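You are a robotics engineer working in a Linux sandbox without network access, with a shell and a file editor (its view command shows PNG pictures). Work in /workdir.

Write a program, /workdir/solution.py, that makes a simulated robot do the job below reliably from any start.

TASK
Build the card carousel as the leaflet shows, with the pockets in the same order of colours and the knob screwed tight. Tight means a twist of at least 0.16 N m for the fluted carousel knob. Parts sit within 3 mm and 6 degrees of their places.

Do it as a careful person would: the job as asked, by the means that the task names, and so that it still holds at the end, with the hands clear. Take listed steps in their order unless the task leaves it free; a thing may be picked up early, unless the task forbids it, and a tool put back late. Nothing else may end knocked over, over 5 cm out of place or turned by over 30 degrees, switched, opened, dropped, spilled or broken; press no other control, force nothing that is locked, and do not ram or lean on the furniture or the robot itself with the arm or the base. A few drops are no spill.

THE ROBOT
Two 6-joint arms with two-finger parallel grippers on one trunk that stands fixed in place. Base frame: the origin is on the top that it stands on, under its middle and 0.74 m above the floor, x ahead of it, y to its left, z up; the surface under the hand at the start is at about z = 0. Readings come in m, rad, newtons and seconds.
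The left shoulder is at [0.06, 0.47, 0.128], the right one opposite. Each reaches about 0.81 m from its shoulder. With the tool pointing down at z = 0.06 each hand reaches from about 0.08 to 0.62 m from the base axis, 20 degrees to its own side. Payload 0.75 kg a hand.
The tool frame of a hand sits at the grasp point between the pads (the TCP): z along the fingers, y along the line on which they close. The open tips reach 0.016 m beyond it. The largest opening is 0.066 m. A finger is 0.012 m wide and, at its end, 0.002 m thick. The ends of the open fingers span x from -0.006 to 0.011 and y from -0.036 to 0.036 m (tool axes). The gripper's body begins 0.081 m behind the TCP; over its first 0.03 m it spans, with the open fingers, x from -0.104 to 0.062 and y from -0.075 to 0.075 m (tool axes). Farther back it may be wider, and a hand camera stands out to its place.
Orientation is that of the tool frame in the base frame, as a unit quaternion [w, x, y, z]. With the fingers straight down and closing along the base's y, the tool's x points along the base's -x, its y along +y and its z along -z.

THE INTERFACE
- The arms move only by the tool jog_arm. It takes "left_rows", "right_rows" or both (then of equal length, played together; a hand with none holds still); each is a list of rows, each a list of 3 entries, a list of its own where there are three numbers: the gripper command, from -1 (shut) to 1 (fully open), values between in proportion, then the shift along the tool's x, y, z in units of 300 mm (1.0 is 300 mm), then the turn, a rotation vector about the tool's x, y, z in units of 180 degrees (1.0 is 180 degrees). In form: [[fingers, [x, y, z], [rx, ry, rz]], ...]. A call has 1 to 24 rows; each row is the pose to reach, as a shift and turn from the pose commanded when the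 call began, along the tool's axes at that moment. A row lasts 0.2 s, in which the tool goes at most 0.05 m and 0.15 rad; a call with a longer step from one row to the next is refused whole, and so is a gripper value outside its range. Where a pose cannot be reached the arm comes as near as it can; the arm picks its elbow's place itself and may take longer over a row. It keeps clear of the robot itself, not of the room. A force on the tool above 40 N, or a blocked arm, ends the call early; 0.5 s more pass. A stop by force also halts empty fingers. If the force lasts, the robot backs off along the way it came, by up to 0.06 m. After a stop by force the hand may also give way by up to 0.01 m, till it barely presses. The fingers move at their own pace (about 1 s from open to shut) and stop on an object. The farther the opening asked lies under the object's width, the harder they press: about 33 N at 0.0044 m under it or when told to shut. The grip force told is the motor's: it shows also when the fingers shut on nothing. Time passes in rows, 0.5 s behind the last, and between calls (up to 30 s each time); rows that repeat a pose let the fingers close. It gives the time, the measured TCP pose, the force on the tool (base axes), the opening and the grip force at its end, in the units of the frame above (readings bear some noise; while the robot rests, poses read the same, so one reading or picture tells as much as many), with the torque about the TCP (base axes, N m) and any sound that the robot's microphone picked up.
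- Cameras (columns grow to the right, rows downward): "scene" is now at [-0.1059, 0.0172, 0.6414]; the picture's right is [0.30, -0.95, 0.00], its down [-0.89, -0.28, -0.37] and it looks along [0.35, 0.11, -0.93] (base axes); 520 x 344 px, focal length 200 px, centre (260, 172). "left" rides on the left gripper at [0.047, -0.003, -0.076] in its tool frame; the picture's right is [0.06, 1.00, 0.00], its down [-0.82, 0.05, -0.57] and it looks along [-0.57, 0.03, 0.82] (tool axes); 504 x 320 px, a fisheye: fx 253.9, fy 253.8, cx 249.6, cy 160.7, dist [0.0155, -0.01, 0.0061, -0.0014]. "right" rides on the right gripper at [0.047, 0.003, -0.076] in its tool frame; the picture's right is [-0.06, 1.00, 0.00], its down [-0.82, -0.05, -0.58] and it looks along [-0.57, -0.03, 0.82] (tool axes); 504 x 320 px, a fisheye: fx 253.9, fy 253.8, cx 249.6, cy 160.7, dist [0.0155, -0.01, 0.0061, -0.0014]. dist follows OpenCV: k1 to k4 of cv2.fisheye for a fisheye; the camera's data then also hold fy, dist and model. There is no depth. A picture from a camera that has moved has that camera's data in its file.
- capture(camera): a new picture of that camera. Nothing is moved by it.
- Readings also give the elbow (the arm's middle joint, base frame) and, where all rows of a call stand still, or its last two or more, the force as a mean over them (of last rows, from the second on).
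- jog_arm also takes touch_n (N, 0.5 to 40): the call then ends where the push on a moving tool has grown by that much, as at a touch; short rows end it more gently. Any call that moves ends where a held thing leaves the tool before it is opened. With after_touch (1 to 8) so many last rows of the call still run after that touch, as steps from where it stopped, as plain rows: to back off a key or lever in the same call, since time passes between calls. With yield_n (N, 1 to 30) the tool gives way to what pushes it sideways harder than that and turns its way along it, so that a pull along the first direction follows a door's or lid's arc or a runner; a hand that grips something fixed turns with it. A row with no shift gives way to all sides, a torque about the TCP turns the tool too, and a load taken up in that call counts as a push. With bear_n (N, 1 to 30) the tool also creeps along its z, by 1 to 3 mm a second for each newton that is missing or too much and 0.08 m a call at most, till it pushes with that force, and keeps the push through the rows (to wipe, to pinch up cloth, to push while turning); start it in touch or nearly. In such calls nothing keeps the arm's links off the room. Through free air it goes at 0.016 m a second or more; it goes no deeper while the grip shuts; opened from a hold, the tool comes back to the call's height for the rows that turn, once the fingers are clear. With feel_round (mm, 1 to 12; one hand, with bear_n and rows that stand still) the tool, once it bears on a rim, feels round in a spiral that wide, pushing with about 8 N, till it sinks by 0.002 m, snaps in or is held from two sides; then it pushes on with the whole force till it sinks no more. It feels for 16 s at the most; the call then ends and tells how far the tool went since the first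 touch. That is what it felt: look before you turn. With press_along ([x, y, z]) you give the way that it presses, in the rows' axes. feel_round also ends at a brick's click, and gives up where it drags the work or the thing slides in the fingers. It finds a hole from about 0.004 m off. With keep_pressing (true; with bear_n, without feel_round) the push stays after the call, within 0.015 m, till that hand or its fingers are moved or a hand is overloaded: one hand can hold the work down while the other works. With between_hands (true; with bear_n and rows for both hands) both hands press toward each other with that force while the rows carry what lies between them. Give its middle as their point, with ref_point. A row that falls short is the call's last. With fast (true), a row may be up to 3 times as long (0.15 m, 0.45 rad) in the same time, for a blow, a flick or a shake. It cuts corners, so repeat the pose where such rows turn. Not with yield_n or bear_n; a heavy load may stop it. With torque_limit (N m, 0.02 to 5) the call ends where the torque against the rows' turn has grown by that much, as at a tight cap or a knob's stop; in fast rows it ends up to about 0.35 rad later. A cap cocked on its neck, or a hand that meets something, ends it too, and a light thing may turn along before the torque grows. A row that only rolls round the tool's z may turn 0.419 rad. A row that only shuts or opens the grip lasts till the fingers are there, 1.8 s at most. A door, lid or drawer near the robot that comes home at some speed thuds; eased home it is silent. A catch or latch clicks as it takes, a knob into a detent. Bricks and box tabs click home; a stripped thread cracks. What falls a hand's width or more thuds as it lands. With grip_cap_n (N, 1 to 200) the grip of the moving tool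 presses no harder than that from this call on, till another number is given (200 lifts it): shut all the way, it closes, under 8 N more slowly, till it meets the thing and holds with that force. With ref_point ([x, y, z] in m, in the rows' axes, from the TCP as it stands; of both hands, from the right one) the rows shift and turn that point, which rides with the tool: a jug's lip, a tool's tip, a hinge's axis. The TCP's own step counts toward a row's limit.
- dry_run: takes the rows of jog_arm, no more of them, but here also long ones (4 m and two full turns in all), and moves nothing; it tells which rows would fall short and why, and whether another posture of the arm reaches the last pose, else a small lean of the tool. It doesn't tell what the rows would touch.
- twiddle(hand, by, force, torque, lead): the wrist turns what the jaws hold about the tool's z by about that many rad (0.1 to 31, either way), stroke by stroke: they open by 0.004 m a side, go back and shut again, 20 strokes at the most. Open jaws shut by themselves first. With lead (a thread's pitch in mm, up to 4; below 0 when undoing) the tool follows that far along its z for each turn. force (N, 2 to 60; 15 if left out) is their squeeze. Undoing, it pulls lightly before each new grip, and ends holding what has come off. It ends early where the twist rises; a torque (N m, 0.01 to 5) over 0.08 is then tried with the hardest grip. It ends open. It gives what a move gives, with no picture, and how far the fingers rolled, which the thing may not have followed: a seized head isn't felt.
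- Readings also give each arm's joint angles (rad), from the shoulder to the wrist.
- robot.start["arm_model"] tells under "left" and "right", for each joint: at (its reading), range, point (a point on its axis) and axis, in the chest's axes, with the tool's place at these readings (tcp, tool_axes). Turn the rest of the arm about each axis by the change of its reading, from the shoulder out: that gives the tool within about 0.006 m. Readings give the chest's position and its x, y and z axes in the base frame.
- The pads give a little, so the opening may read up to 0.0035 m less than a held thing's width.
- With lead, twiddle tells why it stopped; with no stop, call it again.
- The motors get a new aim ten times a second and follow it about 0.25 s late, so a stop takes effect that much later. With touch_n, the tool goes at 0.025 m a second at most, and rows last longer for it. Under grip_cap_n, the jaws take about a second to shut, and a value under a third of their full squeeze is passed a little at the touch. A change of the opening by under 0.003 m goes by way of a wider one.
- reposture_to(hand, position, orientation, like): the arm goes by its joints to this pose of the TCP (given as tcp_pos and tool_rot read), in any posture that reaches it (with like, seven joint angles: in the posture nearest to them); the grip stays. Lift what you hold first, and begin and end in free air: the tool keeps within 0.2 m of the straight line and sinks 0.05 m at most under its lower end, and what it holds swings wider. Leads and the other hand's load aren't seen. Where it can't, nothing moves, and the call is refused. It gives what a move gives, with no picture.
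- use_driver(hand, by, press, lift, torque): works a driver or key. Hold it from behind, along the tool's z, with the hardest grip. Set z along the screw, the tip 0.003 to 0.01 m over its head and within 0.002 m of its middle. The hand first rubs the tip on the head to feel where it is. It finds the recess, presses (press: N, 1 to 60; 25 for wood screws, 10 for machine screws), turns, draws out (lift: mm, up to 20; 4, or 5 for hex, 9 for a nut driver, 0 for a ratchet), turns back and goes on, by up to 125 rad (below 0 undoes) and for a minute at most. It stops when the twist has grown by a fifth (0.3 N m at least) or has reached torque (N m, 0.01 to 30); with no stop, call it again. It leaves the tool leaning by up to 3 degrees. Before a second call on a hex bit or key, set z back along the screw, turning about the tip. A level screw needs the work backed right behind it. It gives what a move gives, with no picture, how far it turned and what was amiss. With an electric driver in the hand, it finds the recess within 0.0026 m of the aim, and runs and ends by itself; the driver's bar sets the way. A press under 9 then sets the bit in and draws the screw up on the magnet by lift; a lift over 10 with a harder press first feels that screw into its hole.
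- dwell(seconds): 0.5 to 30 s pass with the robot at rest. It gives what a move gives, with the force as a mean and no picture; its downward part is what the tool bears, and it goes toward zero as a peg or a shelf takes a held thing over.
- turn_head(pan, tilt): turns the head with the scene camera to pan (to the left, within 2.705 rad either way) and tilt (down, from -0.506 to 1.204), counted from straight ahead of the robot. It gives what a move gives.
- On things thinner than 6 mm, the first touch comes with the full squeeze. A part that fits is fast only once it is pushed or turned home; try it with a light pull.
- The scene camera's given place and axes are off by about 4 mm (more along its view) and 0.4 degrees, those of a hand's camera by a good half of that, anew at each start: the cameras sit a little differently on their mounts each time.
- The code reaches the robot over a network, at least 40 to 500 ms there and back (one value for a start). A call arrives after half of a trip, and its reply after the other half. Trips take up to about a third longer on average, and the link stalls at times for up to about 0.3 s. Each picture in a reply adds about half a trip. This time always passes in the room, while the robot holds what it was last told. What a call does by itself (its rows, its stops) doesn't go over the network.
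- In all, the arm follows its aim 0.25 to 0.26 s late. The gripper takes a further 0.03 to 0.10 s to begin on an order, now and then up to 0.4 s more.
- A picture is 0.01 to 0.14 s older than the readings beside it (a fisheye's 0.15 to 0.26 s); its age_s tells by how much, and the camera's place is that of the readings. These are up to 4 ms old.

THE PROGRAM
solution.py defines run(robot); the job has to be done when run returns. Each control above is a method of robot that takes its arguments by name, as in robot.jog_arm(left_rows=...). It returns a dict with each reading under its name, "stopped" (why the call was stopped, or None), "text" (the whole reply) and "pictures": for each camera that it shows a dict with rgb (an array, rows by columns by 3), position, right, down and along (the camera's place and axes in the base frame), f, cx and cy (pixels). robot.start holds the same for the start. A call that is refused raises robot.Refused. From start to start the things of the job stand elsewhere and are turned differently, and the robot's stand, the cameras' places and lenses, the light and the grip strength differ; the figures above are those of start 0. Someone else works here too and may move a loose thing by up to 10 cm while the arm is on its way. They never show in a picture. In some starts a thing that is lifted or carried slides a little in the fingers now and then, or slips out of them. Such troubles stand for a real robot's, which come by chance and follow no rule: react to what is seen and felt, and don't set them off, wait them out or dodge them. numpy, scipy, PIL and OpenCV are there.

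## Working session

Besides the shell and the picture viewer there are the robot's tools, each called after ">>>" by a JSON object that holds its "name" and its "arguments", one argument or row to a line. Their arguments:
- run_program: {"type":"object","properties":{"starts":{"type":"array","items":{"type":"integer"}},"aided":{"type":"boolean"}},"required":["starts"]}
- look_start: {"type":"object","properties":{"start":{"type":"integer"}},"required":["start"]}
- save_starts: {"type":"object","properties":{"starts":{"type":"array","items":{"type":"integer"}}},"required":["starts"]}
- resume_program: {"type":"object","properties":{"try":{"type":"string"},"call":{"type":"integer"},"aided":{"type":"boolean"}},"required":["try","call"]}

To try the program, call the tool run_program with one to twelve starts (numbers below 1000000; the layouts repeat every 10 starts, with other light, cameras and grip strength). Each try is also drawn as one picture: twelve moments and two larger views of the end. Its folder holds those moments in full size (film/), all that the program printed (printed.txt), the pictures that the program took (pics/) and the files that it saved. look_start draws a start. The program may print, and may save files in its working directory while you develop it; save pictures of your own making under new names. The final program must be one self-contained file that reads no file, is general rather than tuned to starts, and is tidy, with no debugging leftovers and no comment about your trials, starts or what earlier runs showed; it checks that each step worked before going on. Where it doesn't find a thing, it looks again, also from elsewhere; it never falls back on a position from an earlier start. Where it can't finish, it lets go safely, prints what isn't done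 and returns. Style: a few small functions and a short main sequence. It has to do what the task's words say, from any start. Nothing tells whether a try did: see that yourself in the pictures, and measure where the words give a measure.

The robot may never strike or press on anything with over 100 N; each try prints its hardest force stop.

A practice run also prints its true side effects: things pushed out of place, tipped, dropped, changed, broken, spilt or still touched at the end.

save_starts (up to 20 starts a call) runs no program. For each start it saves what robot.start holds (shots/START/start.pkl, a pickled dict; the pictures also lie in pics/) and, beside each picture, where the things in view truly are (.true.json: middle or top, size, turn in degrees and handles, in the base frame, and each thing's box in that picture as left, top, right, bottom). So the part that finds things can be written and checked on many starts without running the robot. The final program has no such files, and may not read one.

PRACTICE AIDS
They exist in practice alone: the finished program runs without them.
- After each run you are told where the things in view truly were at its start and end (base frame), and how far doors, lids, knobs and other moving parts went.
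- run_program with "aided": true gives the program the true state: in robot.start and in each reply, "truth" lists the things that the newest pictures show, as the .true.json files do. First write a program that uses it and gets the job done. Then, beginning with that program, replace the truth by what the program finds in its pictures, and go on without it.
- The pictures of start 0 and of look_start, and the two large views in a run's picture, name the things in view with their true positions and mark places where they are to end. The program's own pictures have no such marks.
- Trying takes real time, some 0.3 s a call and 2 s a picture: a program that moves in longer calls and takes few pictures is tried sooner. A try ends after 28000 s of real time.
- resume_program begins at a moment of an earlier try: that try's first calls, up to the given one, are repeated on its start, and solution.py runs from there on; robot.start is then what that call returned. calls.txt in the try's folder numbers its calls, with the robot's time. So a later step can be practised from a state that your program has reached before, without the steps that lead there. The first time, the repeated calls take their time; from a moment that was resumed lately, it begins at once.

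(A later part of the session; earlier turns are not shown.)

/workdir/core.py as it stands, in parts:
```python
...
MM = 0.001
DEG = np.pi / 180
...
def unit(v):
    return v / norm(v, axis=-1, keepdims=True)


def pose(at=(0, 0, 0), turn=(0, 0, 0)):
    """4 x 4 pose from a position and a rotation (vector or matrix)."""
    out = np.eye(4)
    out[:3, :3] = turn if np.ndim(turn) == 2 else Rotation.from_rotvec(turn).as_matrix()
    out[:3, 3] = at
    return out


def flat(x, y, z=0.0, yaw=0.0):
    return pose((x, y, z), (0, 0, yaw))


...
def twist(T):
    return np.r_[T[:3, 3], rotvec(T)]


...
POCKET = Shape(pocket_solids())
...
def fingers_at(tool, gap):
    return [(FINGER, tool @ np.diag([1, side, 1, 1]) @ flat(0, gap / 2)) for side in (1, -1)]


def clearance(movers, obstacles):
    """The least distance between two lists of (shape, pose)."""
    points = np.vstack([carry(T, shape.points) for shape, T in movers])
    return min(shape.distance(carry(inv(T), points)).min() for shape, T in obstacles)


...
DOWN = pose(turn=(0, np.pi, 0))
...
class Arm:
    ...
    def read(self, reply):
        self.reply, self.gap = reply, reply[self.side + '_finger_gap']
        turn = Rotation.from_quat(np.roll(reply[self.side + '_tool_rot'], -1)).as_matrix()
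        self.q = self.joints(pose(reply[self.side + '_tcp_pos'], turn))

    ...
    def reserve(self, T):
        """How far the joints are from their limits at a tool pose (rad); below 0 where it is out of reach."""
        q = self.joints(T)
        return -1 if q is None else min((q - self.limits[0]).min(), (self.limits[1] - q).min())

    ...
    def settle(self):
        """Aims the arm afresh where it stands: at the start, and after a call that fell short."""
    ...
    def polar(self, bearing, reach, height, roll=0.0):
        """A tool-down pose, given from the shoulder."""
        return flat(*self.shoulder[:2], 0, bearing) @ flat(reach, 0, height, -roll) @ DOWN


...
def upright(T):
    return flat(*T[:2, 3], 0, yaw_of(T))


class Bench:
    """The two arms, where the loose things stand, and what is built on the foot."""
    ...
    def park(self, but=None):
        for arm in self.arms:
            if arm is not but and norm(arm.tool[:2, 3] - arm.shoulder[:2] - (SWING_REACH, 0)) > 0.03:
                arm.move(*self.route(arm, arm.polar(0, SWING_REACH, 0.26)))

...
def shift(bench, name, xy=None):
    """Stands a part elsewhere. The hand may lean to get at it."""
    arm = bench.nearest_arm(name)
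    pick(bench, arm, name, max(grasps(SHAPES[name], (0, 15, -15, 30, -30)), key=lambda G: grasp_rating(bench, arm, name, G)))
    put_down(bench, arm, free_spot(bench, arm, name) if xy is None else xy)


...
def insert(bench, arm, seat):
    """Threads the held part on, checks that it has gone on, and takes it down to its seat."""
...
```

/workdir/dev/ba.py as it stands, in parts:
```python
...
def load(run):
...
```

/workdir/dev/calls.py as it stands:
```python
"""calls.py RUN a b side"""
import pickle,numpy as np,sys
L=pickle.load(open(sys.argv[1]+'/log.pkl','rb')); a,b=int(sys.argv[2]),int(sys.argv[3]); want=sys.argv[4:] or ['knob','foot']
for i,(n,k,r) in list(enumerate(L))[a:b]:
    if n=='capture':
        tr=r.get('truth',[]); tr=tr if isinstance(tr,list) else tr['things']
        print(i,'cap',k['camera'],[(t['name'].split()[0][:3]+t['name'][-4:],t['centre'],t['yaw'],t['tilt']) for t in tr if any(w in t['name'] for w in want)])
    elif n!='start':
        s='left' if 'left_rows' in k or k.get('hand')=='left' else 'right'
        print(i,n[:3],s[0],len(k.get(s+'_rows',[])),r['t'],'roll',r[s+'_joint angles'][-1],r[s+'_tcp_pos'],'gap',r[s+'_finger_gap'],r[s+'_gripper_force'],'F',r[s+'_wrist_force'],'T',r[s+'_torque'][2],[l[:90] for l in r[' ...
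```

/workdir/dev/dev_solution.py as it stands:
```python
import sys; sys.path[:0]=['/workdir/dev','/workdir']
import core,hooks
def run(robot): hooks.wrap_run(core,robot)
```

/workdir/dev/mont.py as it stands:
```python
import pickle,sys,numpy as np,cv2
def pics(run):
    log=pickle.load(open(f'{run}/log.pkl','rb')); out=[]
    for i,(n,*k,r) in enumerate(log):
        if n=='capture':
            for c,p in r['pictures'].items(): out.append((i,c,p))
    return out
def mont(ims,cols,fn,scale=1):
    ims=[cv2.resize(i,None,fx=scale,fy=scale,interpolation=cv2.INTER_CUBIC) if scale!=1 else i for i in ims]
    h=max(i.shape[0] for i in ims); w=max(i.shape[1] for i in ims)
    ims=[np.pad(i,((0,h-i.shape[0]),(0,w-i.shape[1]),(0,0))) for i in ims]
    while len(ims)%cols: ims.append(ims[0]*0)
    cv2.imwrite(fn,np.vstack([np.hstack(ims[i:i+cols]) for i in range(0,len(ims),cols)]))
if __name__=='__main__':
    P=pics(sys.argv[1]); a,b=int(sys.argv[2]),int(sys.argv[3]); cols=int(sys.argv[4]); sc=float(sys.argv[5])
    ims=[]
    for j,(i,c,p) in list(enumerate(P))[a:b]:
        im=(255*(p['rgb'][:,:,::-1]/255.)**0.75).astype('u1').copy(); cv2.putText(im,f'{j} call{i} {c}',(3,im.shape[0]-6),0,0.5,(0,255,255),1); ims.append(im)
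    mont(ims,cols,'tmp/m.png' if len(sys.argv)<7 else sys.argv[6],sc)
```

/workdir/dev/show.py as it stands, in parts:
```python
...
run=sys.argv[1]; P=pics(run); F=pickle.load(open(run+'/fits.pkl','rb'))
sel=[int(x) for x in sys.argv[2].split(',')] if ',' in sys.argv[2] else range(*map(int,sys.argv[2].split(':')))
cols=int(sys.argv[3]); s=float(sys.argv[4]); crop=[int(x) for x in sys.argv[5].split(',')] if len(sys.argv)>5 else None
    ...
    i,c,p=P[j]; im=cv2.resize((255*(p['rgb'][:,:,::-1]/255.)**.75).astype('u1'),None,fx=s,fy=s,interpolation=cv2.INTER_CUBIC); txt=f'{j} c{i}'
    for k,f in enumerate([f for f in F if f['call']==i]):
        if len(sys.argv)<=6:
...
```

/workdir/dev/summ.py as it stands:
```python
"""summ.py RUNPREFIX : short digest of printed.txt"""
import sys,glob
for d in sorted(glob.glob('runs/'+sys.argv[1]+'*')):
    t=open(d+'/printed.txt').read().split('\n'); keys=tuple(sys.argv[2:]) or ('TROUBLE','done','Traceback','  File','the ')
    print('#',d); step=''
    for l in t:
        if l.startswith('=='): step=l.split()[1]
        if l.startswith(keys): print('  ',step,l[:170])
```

>>> {"name": "run_program", "arguments": {
  "starts": [13,19,14,12],
  "aided": true
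}}

```text
start 13: the program ran to its end; ended at 382 s after 172 calls; force stops 0; side effects: none; picture: runs/021_start13/film.png
truly, at the start (base frame, m): carousel foot middle [0.186, 0.058, 0.057], turned -10.0 degrees; white thrust ring middle [0.204, -0.337, 0.004], turned -40.0 degrees; grey carousel hub middle [0.064, 0.304, 0.035], turned -61.0 degrees; red card pocket middle [0.202, -0.136, 0.025], turned 105.0 degrees; yellow card pocket middle [0.191, 0.298, 0.025], turned -92.0 degrees; blue card pocket middle [0.348, 0.278, 0.025], turned -90.0 degrees; green card pocket middle [0.057, -0.328, 0.025], turned -167.0 degrees; fluted carousel knob middle [0.05, -0.117, 0.014], turned -1.0 degrees
truly, at the end (base frame, m): carousel foot middle [0.189, 0.019, 0.057], turned -8.0 degrees; white thrust ring middle [0.188, 0.019, 0.026], turned -12.0 degrees; grey carousel hub middle [0.188, 0.019, 0.066], turned -44.0 degrees; red card pocket middle [0.202, -0.136, 0.025], turned 105.0 degrees; yellow card pocket middle [0.191, 0.298, 0.025], turned -92.0 degrees; blue card pocket middle [0.348, 0.278, 0.025], turned -90.0 degrees; green card pocket middle [0.057, -0.328, 0.025], turned -167.0 degrees; fluted carousel knob middle [0.05, -0.117, 0.014], turned -1.0 degrees
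foot [184.7  59.9] [180.  15.] [117.3   7.2] {'red': 11}
post 0.71 [71. 51. 38. 48.] [ 0.1 -0.5 -0.2] 0.8
post 0.75 [75. 59. 49. 50.] [-0.1  0.1  0.1] 0.5
post 0.61 [50. 41. 61. 51.] [-0.3 -0.   0.1] 4.3
gap 0.0095 [-0.3  0.6 -0.3  1.2 -2.4  0.6]
  hold 0.59 [ 0.7 -0.4 -0.  -0.1 -0.1  0. ]
  hold 0.6 [-0.1 -0.1 -0.   0.2 -0.2 -0.1]
== ring 26
gap 0.0312 [-0.4  0.3  0.1 -1.4  0.8  3.4]
  hold 0.91 [ 0.  -0.6  0.5  0.   0.6 -0. ]
  hold 0.75 [-0.  -0.2  0.6 -0.6  0.6 -0. ]
post 0.55 [64. 55. 42. 36.] [-0.1 -0.  -0. ] 0.0
  hold 0.84 [-0.1 -0.2  0.6 -0.6  0.9 -0. ]
post 0.43 [73. 62. 49. 43.] [ 0.1  0.2 -0.2] 0.7
  hold 0.9 [-0.1 -0.2  0.4 -0.3  0.5 -0. ]
post 0.0 [] [-0.  0. -0.] 0.0
lined up [-1.1  1.1  5.2] [ 0.4 -0.7  0.3]
  hold 0.9 [-0.1 -0.2  0.4 -0.4  0.6 -0. ]
post 0.0 [] [-0.  0.  0.] 0.0
lined up [ 0.1 -0.2  6.3] [ 0.  -0.9  0.3]
lags [0.1]
  hold 0.91 [-0.1 -0.2  0.4 -0.3  0.4 -0. ]
post 0.0 [] [-0.  0.  0.] 0.0
stage [ 0.2 -0.7  0.1]
lags [ 1.9  3.8  2.7 -1.  -0.7 -1.2  2.7]
  hold 0.75 [-0.1 -0.1  0.1 -0.2  0.3 -0. ]
post 0.0 [] [-0.  0.  0.] 0.0
stage [0.  0.1 1.4]
post 0.34 [37. 34. 47. 39.] [ 0.   0.4 -0.1] 2.4
left 1.0 [ -0.1   0.    1.6 -11.1  12.1  -0.4]
carousel 6 0.98
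== hub 69
gap 0.0234 [-0.5 -0.4  0.8 -2.4 -0.8  1.7]
  hold 0.7 [-0.2 -0.6 -0.3 -0.8  0.7 -0.3]
  hold 0.76 [-2.6 -3.   0.3 -3.5  3.1 -0. ]
post 0.6 [45. 60. 21. 55.] [ 0.5  0.6 -0.2] 2.2
  hold 0.7 [-2.6 -2.9  0.1 -3.3  3.1 -0. ]
post 0.65 [45. 47. 65. 33.] [ 0.1 -0.8  0.5] 8.1
  hold 0.71 [-2.6 -3.1  0.3 -3.5  3.2 -0.1]
post 0.0 [] [ 0.  0. -0.] 0.0
lined up [ 1.1  1.4 10.8] [-0.6  0.2 -0.1]
  hold 0.72 [-2.6 -3.   0.4 -3.5  3.2 -0.1]
post 0.0 [] [ 0. -0. -0.] 0.0
lined up [-0.1 -0.  10.7] [-1.   0.4 -0.1]
lags [-1.6 -0.6]
  hold 0.72 [-2.4 -2.7  0.2 -3.1  2.9 -0.1]
post 0.0 [] [-0.  0.  0.] 0.0
stage [-1.1 -0.1 -0.5]
lags [0.9 2.8 3.1 0.6 0.7 0.2 1.2]
  hold 0.58 [-1.8 -1.7  1.8 -2.9  3.3 -0.2]
post 0.49 [49. 38. 40. 37.] [-0.2  0.1 -0.1] 0.7
stage [-0.3  0.9  2.3]
left 0.75 [ 0.1  0.2  2.1 -3.   2.8 -4. ]
carousel 6 0.91
== green 118
TROUBLE 125 the right arm fell short: out of reach
carousel 6 0.92
== green 129
TROUBLE 136 the right arm fell short: out of reach
carousel 6 0.92
== green 140
TROUBLE 147 the right arm fell short: out of reach
carousel 6 0.91
== green 151
TROUBLE 158 the right arm fell short: out of reach
carousel 6 0.92
== green 162
TROUBLE 169 the right arm fell short: out of reach
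done False

start 19: the program ran to its end; ended at 1056 s after 534 calls; force stops 0; side effects: none; picture: runs/021_start19/film.png
truly, at the start (base frame, m): carousel foot middle [0.106, -0.137, 0.057], turned 173.0 degrees; white thrust ring middle [0.178, -0.342, 0.004], turned -123.0 degrees; grey carousel hub middle [0.203, 0.11, 0.035], turned 54.0 degrees; red card pocket middle [0.25, -0.256, 0.025], turned -18.0 degrees; yellow card pocket middle [0.284, 0.291, 0.025], turned -6.0 degrees; blue card pocket middle [0.252, -0.112, 0.025], turned 168.0 degrees; green card pocket middle [0.056, -0.291, 0.025], turned 90.0 degrees; fluted carousel knob middle [-0.016, -0.178, 0.014], turned -38.0 degrees; leaflet middle [0.454, -0.096, 0.133], turned -94.0 degrees
truly, at the end (base frame, m): carousel foot middle [0.168, 0.014, 0.057], turned 173.0 degrees; white thrust ring middle [0.168, 0.014, 0.026], turned -87.0 degrees; grey carousel hub middle [0.168, 0.013, 0.066], turned 37.0 degrees; red card pocket middle [0.215, 0.049, 0.064], turned 127.0 degrees; yellow card pocket middle [0.131, 0.06, 0.064], turned -143.0 degrees; blue card pocket middle [0.12, -0.023, 0.064], turned -53.0 degrees; green card pocket middle [0.204, -0.034, 0.064], turned 38.0 degrees; fluted carousel knob middle [0.168, 0.014, 0.115], turned 178.0 degrees; leaflet middle [0.454, -0.096, 0.133], turned -94.0 degrees

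lags [0.1 1.6 0.7]
  hold 0.7 [ 0.2  0.4 -6.5  0.9 -0.4 -0.1]
stage [-0.2  0.3  1.1]
left 0.8 [-0.5 -0.5  1.1 -7.2 24.9 -9.3]
carousel 6 0.89
== yellow 247
gap 0.0334 [-0.5 -0.2  0.1 -1.  -0.7  0.5]
TROUBLE 261 the left arm fell short: stopped in row 5 (left hand): the held thing left the tool; the commanded pose is now the measured one
carousel 6 0.9
== yellow 266
gap 0.0334 [-0.1  0.6 -0.7  1.6  2.3  0.9]
  hold 0.82 [-0.3 -0.8 -0.  -0.1 -0.2 -0.1]
  hold 0.76 [ 0.   0.2 -4.9  0.4  0.4 -0.1]
  hold 0.74 [-0.   0.2 -4.9  0.5  0.1 -0.1]
  hold 0.73 [-0.   0.2 -4.8  0.4  0.  -0.1]
lined up [ 0.  -1.   5.1] [-0.1  0.1 -0. ]
  hold 0.74 [-0.   0.2 -4.8  0.4  0.1 -0.1]
lined up [0.  0.1 5.2] [ 0.1  0.3 -0.1]
lags [-0.9]
  hold 0.74 [ 0.   0.2 -4.8  0.5 -0.1 -0.1]
stage [ 0.2  0.3 -0.6]
lags [-0.7  0.9  1.2]
  hold 0.72 [ 0.   0.2 -4.8  0.5 -0.1 -0.1]
stage [0.2 0.2 0.9]
left 0.87 [  1.    0.1   1.1  -5.2 -17.7  -7.1]
carousel 6 0.85
== red 314
gap 0.0334 [ 0.2 -0.8 -0.3 -5.8  3.9 -4.1]
  hold 0.69 [-0.8  0.8  0.1  0.2 -0.1  0.1]
  hold 0.69 [ 0.1  0.1 -5.5  0.3  0.7  0.1]
  hold 0.72 [-0.3  0.1 -5.3  0.4  0.9  0.1]
  hold 0.72 [-0.1  0.2 -5.8  0.5  0.5  0.1]
lined up [ 0.8 -0.2  5.9] [ 0.2 -0.2  0.3]
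  hold 0.73 [-0.3  0.  -5.2  0.3  0.9  0.1]
lined up [0.9 0.5 8.7] [0.1 0.2 0.2]
  hold 0.73 [-0.3 -0.1 -5.1  0.2  0.7  0. ]
lined up [1.2 0.1 8.1] [-0.  -0.2  0.3]
  hold 0.75 [-0.7 -0.  -5.2  0.3  0.9  0.1]
lined up [-0.7  0.1  8.9] [-0.   0.3  0.2]
lags [-0.9  0.9]
  hold 0.71 [-0.4  0.1 -5.4  0.4  1.   0.1]
stage [0.1 0.3 0.8]
lags [-1.4 -1.2  0.6]
  hold 0.71 [-0.1  0.1 -5.4  0.4  0.9  0.1]
stage [0.2 0.1 0.1]
left 0.8 [ 0.2 -0.3  0.5  0.1  5.9 -5.5]
carousel 6 0.86
== knob 382
gap 0.0304 [-0.1  0.3 -0.7  1.   1.2 -1.9]
  hold 0.72 [-0.1 -0.3 -0.1 -0.1  0.9 -0. ]
  hold 0.57 [-0.   0.5 -0.7  0.4 -0.   0. ]
  hold 0.46 [ 0.1 -0.2 -0.1 -0.3 -0.  -0. ]
  hold 0.49 [-0.  -0.1 -0.1 -0.2  0.1 -0. ]
lined up [0.2 0.1 4.5] [-0.1  0.2  0.4]
lags [0.8]
  hold 0.44 [ 0.  -0.1 -0.3 -0.1  0.1 -0. ]
stage [-0.4  0.7  0.8]
left 0.63 [0.7 0.4 2.2 1.1 7.  0.3]
stroke 6.4 [0, 0.07, 0.04, 0.11, 0.09] 0.0307
stroke 5.4 [0, 0.05, 0.05, 0.06, 0.05] 0.0307
stroke 4.3 [0, 0.07, 0.0, 0.11, 0.1] 0.0307
stroke 3.3 [0, 0.06, 0.08, 0.06, 0.1] 0.0307
stroke 2.2 [0, 0.06, 0.07, 0.1, 0.06] 0.0307
stroke 1.1 [0, 0.06, 0.07, 0.05, 0.07] 0.0307
stroke 0.1 [0.04, 0.07, 0.04, 0.05, 0.04, 0.06, 0.1, 0.02, 0.03, 0.09, 0.03, 0.14] 0.0307
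stroke 0 [0, 0.27, 0.29, 0.29, 0.34, 0.36] 0.0307
done True

start 14: the program ran to its end; ended at 665 s after 346 calls; force stops 0; side effects: none; picture: runs/021_start14/film.png
truly, at the start (base frame, m): carousel foot middle [0.145, -0.052, 0.057], turned 87.0 degrees; white thrust ring middle [0.314, 0.082, 0.004], turned -176.0 degrees; grey carousel hub middle [0.111, 0.271, 0.035], turned 161.0 degrees; red card pocket middle [0.308, -0.099, 0.025], turned -103.0 degrees; yellow card pocket middle [0.211, 0.089, 0.025], turned 25.0 degrees; blue card pocket middle [0.36, 0.32, 0.025], turned -72.0 degrees; green card pocket middle [0.097, -0.25, 0.025], turned -97.0 degrees; fluted carousel knob middle [0.009, -0.302, 0.014], turned -68.0 degrees; leaflet middle [0.487, -0.009, 0.133], turned -101.0 degrees
truly, at the end (base frame, m): carousel foot middle [0.173, -0.016, 0.057], turned 89.0 degrees; white thrust ring middle [0.173, -0.016, 0.026], turned 85.0 degrees; grey carousel hub middle [0.11, 0.265, 0.035], turned 137.0 degrees; red card pocket middle [0.308, -0.099, 0.025], turned -103.0 degrees; yellow card pocket middle [0.245, 0.166, 0.025], turned 115.0 degrees; blue card pocket middle [0.36, 0.32, 0.025], turned -72.0 degrees; green card pocket middle [0.097, -0.25, 0.025], turned -97.0 degrees; fluted carousel knob middle [0.009, -0.302, 0.014], turned -68.0 degrees
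.97
== hub 157
gap 0.0234 [ 0.   0.1 -0.4 -1.4 -1.2  1.7]
  hold 0.72 [-0.1 -0.2 -0.1  0.1  0.1  0.3]
  hold 0.63 [ 0.6  0.7 -3.3  0.6 -0.5  2.1]
TROUBLE 173 the foot is not where it was
  hold 0.6 [ 0.2  0.2 -3.6  0.2 -0.1  4.4]
carousel 6 0.97
== hub 183
gap 0.0234 [-0.5  0.1  0.7 -1.4 -1.1  0.2]
  hold 0.74 [ 0.3 -0.4 -0.4 -0.   0.1 -0.1]
  hold 0.78 [ 0.   0.1 -0.   0.1 -0.   0.1]
post 0.57 [57. 49. 51. 52.] [ 0.8 -0.4  0. ] 1.1
  hold 0.76 [ 0.   0.1 -0.1  0.1 -0.1 -0. ]
post 0.66 [38. 57. 66. 46.] [0.2 0.4 0. ] 1.0
  hold 0.74 [ 0.1  0.  -0.2  0.1 -0.1 -0.1]
post 0.0 [] [ 0. -0. -0.] 0.0
lined up [0.3 0.6 6.7] [0.1 0.3 0.1]
  hold 0.74 [ 0.   0.  -0.   0.  -0.  -0.1]
post 0.0 [] [ 0.  0. -0.] 0.0
lined up [-1.   0.9  5.1] [ 0.2  0.3 -0. ]
  hold 0.76 [ 0.1  0.  -0.1  0.1 -0.1 -0.1]
post 0.0 [] [-0. -0. -0.] 0.0
lined up [0.7 0.7 6.8] [-0.   0.2  0. ]
  hold 0.76 [ 0.   0.  -0.1  0.  -0.1 -0.1]
post 0.0 [] [-0. -0. -0.] 0.0
lined up [-0.6 -0.7  5.6] [-0.1  0.4  0. ]
lags [2.4]
  hold 0.75 [ 0.   0.  -0.2  0.1 -0.1 -0. ]
post 0.0 [] [-0.  0. -0.] 0.0
stage [ 0.7 -0.4  2.4]
lags [ 3.5  6.4  1.7 -0.1 -0.1  0.7 -2. ]
  hold 0.31 [-0.2 -0.8  4.3 -0.2  0.6  0.1]
TROUBLE 245 the hub has turned in the fingers
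  hold 0.31 [ 0.1 -0.4  7.5  0.3  0.3  0.1]
the hub has turned in the fingers
carousel 6 0.98
== hub 255
gap 0.0234 [ 0.1  0.1 -1.   0.6 -0.2 -2.7]
  hold 0.73 [-0.   0.   0.2 -0.   0.2  0. ]
  hold 0.56 [ 0.5  0.  -3.8  0.2 -0.5 -2.5]
TROUBLE 271 the foot is not where it was
  hold 0.42 [ 0.9 -0.  -3.8  0.  -0.8 -3.5]
carousel 6 0.98
== hub 281
gap 0.0234 [-0.  -0.3  0.4 -2.8  2.   4.4]
  hold 0.76 [-0.4 -0.   0.2  0.   0.2 -0. ]
  hold 0.74 [0.  0.2 0.1 0.1 0.  0.1]
post 0.64 [47. 64. 51. 60.] [ 0.8 -0.5  0. ] 1.1
  hold 0.76 [ 0.1  0.1  0.2  0.1  0.  -0. ]
post 0.62 [35. 62. 35. 26.] [0.9 0.6 0.2] 10.1
  hold 0.73 [ 0.1  0.1  0.1  0.  -0.  -0. ]
post 0.0 [] [ 0. -0. -0.] 0.0
lined up [-0.7  2.3  2.5] [ 0.2 -0.1 -0.2]
  hold 0.72 [ 0.1  0.   0.1 -0.  -0.  -0.1]
post 0.0 [] [-0. -0. -0.] 0.0
lined up [-1.  -0.1  4.3] [-0.4 -0.2 -0.3]
  hold 0.76 [ 0.1  0.   0.1  0.  -0.1 -0.1]
post 0.0 [] [-0. -0. -0.] 0.0
lined up [-0.9 -0.3  6.5] [-0.4 -0.3 -0.3]
  hold 0.74 [ 0.1  0.1  0.1  0.  -0.1 -0. ]
post 0.0 [] [0. 0. 0.] 0.0
lined up [0.7 0.1 5.2] [-0.3 -0.4 -0.3]
lags [4.3]
  hold 0.74 [-0.   0.4  0.5  0.4  0.1 -0.2]
post 0.0 [] [-0.  0.  0.] 0.0
stage [ 0.8 -0.2  4.8]
TROUBLE 337 the hub has not gone on
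  hold 0.76 [ 0.   0.4  0.5  0.4  0.1 -0.1]
done False

start 12: the program ran to its end; ended at 588 s after 278 calls; force stops 0; side effects: none; picture: runs/021_start12/film.png
truly, at the start (base frame, m): carousel foot middle [0.164, -0.053, 0.057], turned -43.0 degrees; white thrust ring middle [0.29, -0.251, 0.004], turned -36.0 degrees; grey carousel hub middle [0.063, 0.257, 0.035], turned 176.0 degrees; red card pocket middle [0.078, -0.238, 0.025], turned 122.0 degrees; yellow card pocket middle [0.261, 0.379, 0.025], turned 161.0 degrees; blue card pocket middle [0.151, 0.124, 0.025], turned 130.0 degrees; green card pocket middle [0.134, -0.345, 0.025], turned -165.0 degrees; fluted carousel knob middle [-0.017, -0.253, 0.014], turned 155.0 degrees; leaflet middle [0.48, -0.005, 0.133], turned -99.0 degrees
truly, at the end (base frame, m): carousel foot middle [0.234, 0.001, 0.057], turned -43.0 degrees; white thrust ring middle [0.234, 0.001, 0.026], turned -86.0 degrees; grey carousel hub middle [0.234, 0.001, 0.066], turned 134.0 degrees; red card pocket middle [0.078, -0.238, 0.025], turned 122.0 degrees; yellow card pocket middle [0.261, 0.379, 0.025], turned 161.0 degrees; blue card pocket middle [0.151, 0.124, 0.025], turned 130.0 degrees; green card pocket middle [0.134, -0.345, 0.025], turned -165.0 degrees; fluted carousel knob middle [-0.017, -0.253, 0.014], turned 155.0 degrees
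7 [ 0.8 -0.8  2.  -3.7 -0.5  0. ]
carousel 6 0.97
== hub 87
gap 0.0234 [-0.2  0.2  0.3  0.5  0.7 -1. ]
  hold 0.82 [-0.3 -0.2 -0.3 -0.1  0.4 -0.2]
TROUBLE 102 the left arm fell short: stopped in row 8 (left hand): the held thing left the tool; the commanded pose is now the measured one
carousel 6 0.97
== hub 107
gap 0.0234 [-0.8  0.8 -0.3  7.2  6.2  1.2]
  hold 0.79 [ 0.  -0.2 -0.  -0.1  0.1 -0.3]
  hold 0.79 [-0.1 -0.2  0.3 -0.3 -0.   0.2]
post 0.77 [44. 45. 77. 48.] [-0.5  0.9  0.1] 2.0
  hold 0.78 [-0.1 -0.1  0.2 -0.2  0.   0.2]
post 0.59 [39. 31. 59. 25.] [ 0.5 -0.5  0.1] 5.2
  hold 0.76 [-0.  -0.1  0.3 -0.2 -0.1  0.2]
post 0.0 [] [-0.  0.  0.] 0.0
lined up [ 0.1 -0.1  9.4] [-0.  -0.8 -0. ]
lags [ 0.1 -1.6]
  hold 0.77 [ 0.1 -0.2  0.2 -0.2 -0.2  0.2]
post 0.0 [] [ 0.  0. -0.] 0.0
stage [-1.1  0.1 -1.5]
lags [3.5 6.  3.8 3.6 4.2 3.3]
  hold 0.27 [ 3.7 -2.8 -8.8 -3.7 -3.4 -0.3]
TROUBLE 141 the hub has turned in the fingers
  hold 0.29 [ 3.4 -2.1 -5.7 -3.4 -3.7 -0.1]
the hub has turned in the fingers
carousel 6 0.97
== hub 151
gap 0.0234 [-0.3 -0.1  0.2 -0.6  0.9 -2.7]
  hold 0.79 [ 0.3  0.1 -0.3  0.1 -0.1  0.1]
  hold 0.78 [-0.2 -0.1  0.1 -0.1  0.2  0.2]
post 0.49 [45. 51. 41. 49.] [-0.5  0.2  0. ] 0.5
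  hold 0.77 [-0.2 -0.1  0.1 -0.1  0.2  0.2]
post 0.63 [35. 39. 63. 32.] [ 0.6 -0.4 -0.2] 3.9
  hold 0.75 [-0.1 -0.   0.1 -0.1  0.1  0.1]
post 0.0 [] [ 0. -0. -0.] 0.0
lined up [-0.7  0.   9.8] [-0.2 -0.4 -0.1]
  hold 0.78 [-0.1 -0.1  0.1 -0.1  0.1  0.1]
post 0.0 [] [-0.  0.  0.] 0.0
lined up [ 1.1 -0.3 11.7] [-0.2 -1.  -0.2]
  hold 0.6 [ 0.3  0.1 -3.1  0.1 -0.2 -1.9]
post 0.0 [] [-0. -0. -0.] 0.0
lined up [0.1 1.  4.9] [ 0.  -0.9 -2.2]
  hold 0.75 [-0.1  0.  -3.  -0.   0.1 -2.9]
post 0.0 [] [ 0. -0.  0.] 0.0
lined up [-0.6  0.5  5.5] [-0.3 -0.6 -3.3]
lags [-0.8]
  hold 0.75 [-0.2  0.  -3.1 -0.   0.2 -3. ]
post 0.0 [] [ 0.  0. -0.] 0.0
stage [-0.5  0.2  0. ]
lags [ 0.5  1.1 -1.1 -0.4  0.5  1.1  1.2]
  hold 0.67 [-0.2 -0.2 -2.5 -0.5  0.1 -4.1]
post 0.6 [56. 56. 60. 57.] [-0.   0.4  0.1] 1.7
stage [-0.1 -0.1  1.8]
left 0.75 [ 0.1  0.   1.9 -3.4 -8.5 -6.5]
carousel 6 0.87
== green 216
TROUBLE 225 the right arm fell short: out of reach
carousel 6 0.86
== green 229
TROUBLE 238 the right arm fell short: out of reach
carousel 6 0.87
== green 242
TROUBLE 251 the right arm fell short: out of reach
carousel 6 0.87
== green 255
TROUBLE 264 the right arm fell short: out of reach
carousel 6 0.87
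== green 268
TROUBLE 275 the right arm fell short: out of reach
done False
```

```bash
cd /workdir
python dev/summ.py 021 | grep -v "green TROUBLE"; python dev/calls.py runs/021_start13 119 128 green | cut -c1-330;  python dev/calls.py runs/021_start12 217 227 green | cut -c1-330; python - <<'E'
import pickle
for r,i in (('13',124),('12',224)):
    L=pickle.load(open(f'runs/021_start{r}/log.pkl','rb')); print([l for l in L[i][2]['text'].split('\n') if not l.startswith(('left','chest','head'))])
E
```

```text
# runs/021_start12
    TROUBLE 12 the foot is not where it was
   hub TROUBLE 102 the left arm fell short: stopped in row 8 (left hand): the held thing left the tool; the commanded pose is now the measured one
   hub TROUBLE 141 the hub has turned in the fingers
   hub the hub has turned in the fingers
   green done False
# runs/021_start13
   green done False
# runs/021_start14
    TROUBLE 40 the foot is not where it was
   hub TROUBLE 147 the foot is not where it was
   hub TROUBLE 173 the foot is not where it was
   hub TROUBLE 245 the hub has turned in the fingers
   hub the hub has turned in the fingers
   hub TROUBLE 271 the foot is not where it was
   hub TROUBLE 337 the hub has not gone on
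   hub done False
# runs/021_start19
   yellow TROUBLE 261 the left arm fell short: stopped in row 5 (left hand): the held thing left the tool; the commanded pose is now the measured one
   knob done True
119 jog r 24 213.7 roll -1.033 [0.2381, -0.2919, 0.2414] gap 0.0502 0.1 F [5.1, 3.1, 6.0] T 0.02 
120 jog r 24 219.1 roll -1.923 [0.0703, -0.3268, 0.2134] gap 0.0502 0.0 F [1.7, 7.5, 3.8] T 0.02 
121 jog r 8 221.3 roll -1.923 [0.0709, -0.3285, 0.1202] gap 0.0502 0.2 F [-1.4, 2.0, -0.7] T 0.0 
122 cap right [('grecket', [0.057, -0.328, 0.025], -167.0, 0)]
123 jog r 6 224.4 roll -1.855 [0.0641, -0.333, 0.0994] gap 0.0502 0.2 F [1.0, -2.3, 6.9] T 0.05 ['right hand out of reach, approached as far as the arm can: row 2 (row 2: the arm would mee']
124 rep r 0 225.3 roll -1.855 [0.064, -0.3331, 0.0992] gap 0.0502 0.1 F [0.3, -0.2, -0.6] T 0.01 
125 jog r 24 230.7 roll -1.225 [0.1978, -0.2563, 0.2209] gap 0.0502 0.0 F [-0.2, 2.1, -7.7] T 0.0 
126 jog r 24 236.2 roll -0.131 [0.3132, -0.4413, 0.2506] gap 0.0502 0.1 F [0.0, 0.2, -7.5] T 0.03 
127 jog r 8 238.4 roll 0.01 [0.3143, -0.4701, 0.2588] gap 0.0502 0.0 F [6.3, -1.8, 1.9] T 0.04 
217 jog r 24 407.1 roll -1.29 [0.2854, -0.3357, 0.2337] gap 0.0498 0.0 F [6.6, 3.3, 6.6] T -0.01 
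218 jog r 24 412.5 roll -2.416 [0.1463, -0.3345, 0.2101] gap 0.0498 0.0 F [3.5, 7.0, 5.2] T -0.04 
219 jog r 8 414.8 roll -2.412 [0.1461, -0.3345, 0.117] gap 0.0498 0.1 F [0.4, 0.0, 0.0] T 0.03 
220 cap right [('grecket', [0.134, -0.345, 0.025], -165.0, 0)]
221 jog r 5 418.2 roll -2.375 [0.127, -0.3423, 0.0798] gap 0.0498 0.0 F [-0.7, -2.8, 2.4] T 0.05 
222 cap right [('grecket', [0.134, -0.345, 0.025], -165.0, 0)]
223 jog r 5 419.4 roll -2.375 [0.1277, -0.3415, 0.0797] gap 0.0498 0.0 F [-1.9, -1.1, 5.7] T 0.02 ['right hand out of reach, approached as far as the arm can: row 1 (row 1: the arm would mee']
224 rep r 0 420.3 roll -2.372 [0.1279, -0.3411, 0.0796] gap 0.0498 0.0 F [2.7, 0.6, 3.3] T 0.01 
225 jog r 24 425.8 roll -1.677 [0.2508, -0.2855, 0.2247] gap 0.0498 0.1 F [-6.6, -6.0, -6.8] T 0.01 
226 jog r 24 431.2 roll -0.304 [0.3219, -0.4322, 0.253] gap 0.0498 0.1 F [-7.9, -0.2, -9.4] T 0.03 
['t: 225.3', 'right_tcp_pos: [0.064, -0.3331, 0.0992]', 'right_tool_rot: [0.014, 0.995, 0.098, -0.02]', 'right_wrist_force: [0.3, -0.2, -0.6]', 'right_torque: [-0.01, 0.05, 0.01]', 'right_finger_gap: 0.0502', 'right_gripper_force: 0.1', 'right_joint angles: [1.494, -0.667, 0.0, 2.583, 0.033, 1.258, -1.855]', 'right_elbow: [0.0491, -0.608, 0.4011]']
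['t: 420.3', 'right_tcp_pos: [0.1279, -0.3411, 0.0796]', 'right_tool_rot: [-0.023, 0.989, 0.144, 0.008]', 'right_wrist_force: [2.7, 0.6, 3.3]', 'right_torque: [-0.24, 0.23, 0.01]', 'right_finger_gap: 0.0498', 'right_gripper_force: 0.0', 'right_joint angles: [1.066, -0.663, 0.0, 2.653, 0.016, 1.105, -2.372]', 'right_elbow: [-0.0061, -0.591, 0.4009]']
```

```bash
cd /workdir; python - <<'E'
import pickle
for r,i in (('13',123),('12',223)):
    L=pickle.load(open(f'runs/021_start{r}/log.pkl','rb')); print([l for l in L[i][2]['text'].split('\n') if 'reach' in l])
L=pickle.load(open('runs/012_start13/log.pkl','rb')); print(len(L))
E
python dev/show.py runs/021_start14 0:1 1 1 >/dev/null; python - <<'E'
import sys,pickle; sys.path.insert(0,'/workdir/dev')
from mont import pics
P=pics('/workdir/runs/021_start14'); print([(j,i) for j,(i,c,p) in enumerate(P) if i in (40,147,173,245,271,337) or 195<i<202])
P=pics('/workdir/runs/021_start12'); print([(j,i) for j,(i,c,p) in enumerate(P) if 118<i<142 or i==12])
E
```

```text
["right hand out of reach, approached as far as the arm can: row 2 (row 2: the arm would meet the robot's body; short by 0.007 m and 0.017 rad)"]
["right hand out of reach, approached as far as the arm can: row 1 (row 1: the arm would meet the robot's body; short by 0.016 m and 0.017 rad)"]
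45
[(46, 198), (47, 200)]
[(28, 120), (29, 123), (30, 125), (31, 130), (32, 133), (33, 140)]
```

```bash
cd /workdir; cat > solution.py <<'E'
import sys; sys.path[:0]=['/workdir/dev','/workdir']
from core import *
import re
def run(robot):
    b=Bench(robot)
    for a in b.arms: a.settle()
    b.park(); arm=b.arms[1]; out=open('res.txt','w'); shown=0
    def test(poses):
        nonlocal shown
        steps=[twist(inv(arm.aim)@p) for p in poses]
        r=robot.dry_run(right_rows=[[0.5,(s[:3]/0.3).tolist(),(s[3:]/np.pi).tolist()] for s in steps])
        if shown<2: print(r.keys(),r['text']); shown+=1
        return r['text']
    for roll in (0,45,90,135,170):
      for lx,ly in ((0,0),(0,15),(0,30),(0,45),(10,0),(20,0),(-10,0),(-20,0),(0,-15),(0,-30)):
        if lx and roll not in (90,45): continue
        line=[]
        for z in (0.026,0.06,0.10):
            reaches=np.arange(0.24,0.095,-0.01)
            t=test([arm.polar(1.3,r,z,roll*DEG)@pose(turn=(lx*DEG,ly*DEG,0)) for r in reaches])
            print(roll,lx,ly,z,t.replace('\n',' | ')[:400],file=out)
E
```

```text
(no output)
```

>>> {"name": "run_program", "arguments": {
  "starts": [13],
  "aided": true
}}

```text
start 13: the program ran to its end; ended at 18 s after 117 calls; force stops 0; side effects: none; picture: runs/022_start13/film.png
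truly, at the start (base frame, m): carousel foot middle [0.186, 0.058, 0.057], turned -10.0 degrees; white thrust ring middle [0.204, -0.337, 0.004], turned -40.0 degrees; grey carousel hub middle [0.064, 0.304, 0.035], turned -61.0 degrees; red card pocket middle [0.202, -0.136, 0.025], turned 105.0 degrees; yellow card pocket middle [0.191, 0.298, 0.025], turned -92.0 degrees; blue card pocket middle [0.348, 0.278, 0.025], turned -90.0 degrees; green card pocket middle [0.057, -0.328, 0.025], turned -167.0 degrees; fluted carousel knob middle [0.05, -0.117, 0.014], turned -1.0 degrees
truly, at the end (base frame, m): carousel foot middle [0.186, 0.058, 0.057], turned -10.0 degrees; white thrust ring middle [0.204, -0.337, 0.004], turned -40.0 degrees; grey carousel hub middle [0.064, 0.304, 0.035], turned -61.0 degrees; red card pocket middle [0.202, -0.136, 0.025], turned 105.0 degrees; yellow card pocket middle [0.191, 0.298, 0.025], turned -92.0 degrees; blue card pocket middle [0.348, 0.278, 0.025], turned -90.0 degrees; green card pocket middle [0.057, -0.328, 0.025], turned -167.0 degrees; fluted carousel knob middle [0.05, -0.117, 0.014], turned -1.0 degrees
dict_keys(['stopped', 'text', 'right hand would fall short', 'truth', 'pictures']) right hand would fall short: row 12, 13, 14, 15 (row 12: the arm would meet the robot's body; short by 0.005 m and 0.0 rad; no clear posture reaches the last pose from here)
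dict_keys(['stopped', 'text', 'right hand would fall short', 'truth', 'pictures']) right hand would fall short: row 14, 15 (row 14: the arm would meet the robot's body; short by 0.013 m and 0.0 rad; no clear posture reaches the last pose from here)
```

```bash
cd /workdir; cp dev/dev_solution.py solution.py; python - <<'E'
import re,collections
D=collections.OrderedDict()
for l in open('runs/022_start13/res.txt'):
    a=l.split(); m=re.search(r'short: row (\d+)',l)
    D.setdefault(tuple(a[:3]),[]).append((250-10*(int(m[1])-1)) if m else 100)
    if m and 'body' not in l: D[tuple(a[:3])][-1]=-D[tuple(a[:3])][-1]
for k,v in D.items(): print(k,v,end='; ')
print(); print([l for l in open('runs/022_start13/res.txt') if 'short' not in l][:1])
E
```

```text
('0', '0', '0') [140, 120, 120]; ('0', '0', '15') [120, 120, 120]; ('0', '0', '30') [120, 130, 120]; ('0', '0', '45') [120, 130, 120]; ('0', '0', '-15') [180, 130, 110]; ('0', '0', '-30') [200, 160, 120]; ('45', '0', '0') [170, 160, 140]; ('45', '0', '15') [160, 150, 130]; ('45', '0', '30') [150, 150, 130]; ('45', '0', '45') [150, 140, 120]; ('45', '10', '0') [160, 150, 100]; ('45', '20', '0') [150, 150, 100]; ('45', '-10', '0') [180, 160, 140]; ('45', '-20', '0') [180, 180, 140]; ('45', '0', '-15') [180, 160, 140]; ('45', '0', '-30') [200, 170, 140]; ('90', '0', '0') [170, 160, 140]; ('90', '0', '15') [170, 160, 140]; ('90', '0', '30') [180, 170, 140]; ('90', '0', '45') [180, 170, 140]; ('90', '10', '0') [160, 150, 130]; ('90', '20', '0') [150, 150, 110]; ('90', '-10', '0') [190, 170, 140]; ('90', '-20', '0') [210, 180, 150]; ('90', '0', '-15') [170, 160, 140]; ('90', '0', '-30') [180, 160, 140]; ('135', '0', '0') [170, 160, 130]; ('135', '0', '15') [180, 170, 130]; ('135', '0', '30') [200, 180, 130]; ('135', '0', '45')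 [220, 200, 160]; ('135', '0', '-15') [160, 150, 140]; ('135', '0', '-30') [150, 140, 140]; ('170', '0', '0') [150, 140, 120]; ('170', '0', '15') [200, 170, 140]; ('170', '0', '30') [250, 220, 180]; ('170', '0', '45') [250, 250, 230]; ('170', '0', '-15') [130, 120, 120]; ('170', '0', '-30') [120, 120, 120]; 
['45 10 0 0.1 every row is in reach\n']
```

```bash
cd /workdir; cat > solution.py <<'E'
import sys; sys.path[:0]=['/workdir/dev','/workdir']
from core import *
import re
def run(robot):
    b=Bench(robot)
    for a in b.arms: a.settle()
    b.park(); arm=b.arms[1]; out=open('res.txt','w')
    def margin(T):
        d=np.r_[unit(arm.shoulder[:2]-T[:2,3]),0]
        steps=[twist(inv(arm.aim)@pose(d*s*MM)@T) for s in range(-15,36,3)]
        r=robot.dry_run(right_rows=[[0.5,(s[:3]/0.3).tolist(),(s[3:]/np.pi).tolist()] for s in steps])
        m=re.search(r'short: row (\d+)',r['text'])
        return -21+3*int(m[1]) if m else 36
    for P in (flat(0.057,-0.328,0,13*DEG),flat(0.134,-0.345,0,15*DEG),flat(0.06,-0.33,0,0),flat(0.06,-0.33,0,np.pi)):
        res=[]
        for x in (-47,47):
          for yaw in (90,-90):
            for lean in (-20,-10,0,10,20):
                G=flat(x*MM,7.5*MM,26*MM,yaw*DEG)@DOWN@pose(turn=(0,lean*DEG,0))@flat(-3.6*MM,0,-16.4*MM)
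                if arm.reserve(P@G)>0.03: res.append((margin(P@G),'end',x,yaw,lean,round(1000*clearance([(POCKET,P)],fingers_at(P@G,0.02)),1)))
        for x in (-36,36):
          for yaw in (0,180):
            for lean in (-30,-15,0,15,30):
                G=flat(x*MM,4.2*MM,18*MM,yaw*DEG)@DOWN@pose(turn=(0,lean*DEG,0))@flat(-3.6*MM,0,-16.4*MM)
                if arm.reserve(P@G)>0.03: res.append((margin(P@G),'off',x,yaw,lean))
        print(sorted([r for r in res if r[1]=='end'])[::-1][:12],sorted([r for r in res if r[1]=='off'])[::-1][:4],'\n',file=out)
E
```

```text
(no output)
```

>>> {"name": "run_program", "arguments": {
  "starts": [13],
  "aided": true
}}

```text
start 13: the program ran to its end; ended at 23 s after 161 calls; force stops 0; side effects: none; picture: runs/023_start13/film.png
truly, at the start (base frame, m): carousel foot middle [0.186, 0.058, 0.057], turned -10.0 degrees; white thrust ring middle [0.204, -0.337, 0.004], turned -40.0 degrees; grey carousel hub middle [0.064, 0.304, 0.035], turned -61.0 degrees; red card pocket middle [0.202, -0.136, 0.025], turned 105.0 degrees; yellow card pocket middle [0.191, 0.298, 0.025], turned -92.0 degrees; blue card pocket middle [0.348, 0.278, 0.025], turned -90.0 degrees; green card pocket middle [0.057, -0.328, 0.025], turned -167.0 degrees; fluted carousel knob middle [0.05, -0.117, 0.014], turned -1.0 degrees
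truly, at the end (base frame, m): carousel foot middle [0.186, 0.058, 0.057], turned -10.0 degrees; white thrust ring middle [0.204, -0.337, 0.004], turned -40.0 degrees; grey carousel hub middle [0.064, 0.304, 0.035], turned -61.0 degrees; red card pocket middle [0.202, -0.136, 0.025], turned 105.0 degrees; yellow card pocket middle [0.191, 0.298, 0.025], turned -92.0 degrees; blue card pocket middle [0.348, 0.278, 0.025], turned -90.0 degrees; green card pocket middle [0.057, -0.328, 0.025], turned -167.0 degrees; fluted carousel knob middle [0.05, -0.117, 0.014], turned -1.0 degrees
```

```bash
cd /workdir; cp dev/dev_solution.py solution.py; cat runs/023_start13/res.txt | sed "s/np.float64//g; s/'//g"
```

```text
[(36, end, 47, 90, 20, (0.2)), (36, end, 47, -90, -20, (0.4)), (36, end, -47, 90, 20, (0.2)), (36, end, -47, 90, 10, (0.9)), (27, end, 47, 90, 10, (0.9)), (21, end, 47, -90, -10, (1.3)), (21, end, -47, 90, 0, (1.7)), (15, end, 47, 90, 0, (1.7)), (12, end, 47, -90, 0, (0.9)), (6, end, -47, 90, -10, (-0.8)), (3, end, 47, 90, -10, (-0.8)), (-3, end, 47, -90, 10, (-3.8))] [(6, off, 36, 0, 30), (0, off, 36, 0, 15), (-6, off, 36, 0, 0), (-18, off, 36, 180, 30)] 

[(36, end, 47, 90, 20, (0.2)), (36, end, 47, 90, 10, (0.9)), (36, end, 47, -90, -20, (0.4)), (24, end, 47, -90, -10, (1.3)), (21, end, 47, 90, 0, (1.7)), (15, end, 47, -90, 0, (0.9)), (9, end, 47, 90, -10, (-0.8)), (3, end, 47, -90, 10, (-3.8)), (-3, end, 47, 90, -20, (-3.7)), (-3, end, -47, 90, 20, (0.2)), (-6, end, 47, -90, 20, (-3.7)), (-18, end, -47, 90, 10, (0.9))] [(36, off, 36, 0, 30), (27, off, 36, 0, 15), (9, off, 36, 0, 0), (-6, off, 36, 0, -15)] 

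[(36, end, 47, 90, 20, (0.2)), (36, end, 47, -90, -20, (0.4)), (36, end, -47, 90, 20, (0.2)), (36, end, -47, 90, 10, (0.9)), (27, end, 47, 90, 10, (0.9)), (21, end, 47, -90, -10, (1.3)), (18, end, -47, 90, 0, (1.7)), (15, end, 47, 90, 0, (1.7)), (9, end, 47, -90, 0, (0.9)), (3, end, 47, 90, -10, (-0.8)), (3, end, -47, 90, -10, (-0.8)), (-9, end, 47, 90, -20, (-3.7))] [(-18, off, 36, 180, 30), (-18, off, 36, 180, 15), (-18, off, 36, 180, 0), (-18, off, 36, 180, -15)] 

[(24, end, -47, -90, 20, (-3.7)), (21, end, 47, -90, 20, (-3.7)), (18, end, -47, 90, -20, (-3.7)), (15, end, 47, -90, 10, (-3.8)), (12, end, -47, -90, 10, (-3.8)), (6, end, -47, 90, -10, (-0.8)), (3, end, 47, -90, 0, (0.9)), (0, end, -47, -90, 0, (0.9)), (-6, end, -47, 90, 0, (1.7)), (-12, end, -47, -90, -10, (1.3)), (-18, end, 47, 90, 20, (0.2)), (-18, end, 47, 90, 10, (0.9))] [(-18, off, 36, 180, 30), (-18, off, 36, 180, 15), (-18, off, 36, 180, 0), (-18, off, 36, 180, -15)] 
```

```bash
cd /workdir
python - <<'E'
import re
s=open('dev/show.py').read()
s=s.replace("sel=[int(x) for x in sys.argv[2].split(',')] if","sel=[max(j for j,p in enumerate(P) if p[0]<=int(x)) for x in sys.argv[2][1:].split(',')] if sys.argv[2][0]=='c' else [int(x) for x in sys.argv[2].split(',')] if")
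s=s.replace("for k,f in enumerate([f for f in F if f['call']==i]):","FF=[f for f in F if f['call']==i]\n    for k,f in enumerate([max((f for f in FF if f['shape']==n),key=lambda f:f['share']) for n in dict.fromkeys(f['shape'] for f in FF)]):")
open('dev/show.py','w').write(s)
E
python dev/show.py runs/021_start14 c40,147,173,198,200,245,271,337 4 1.0
```

```text
76 pictures
```

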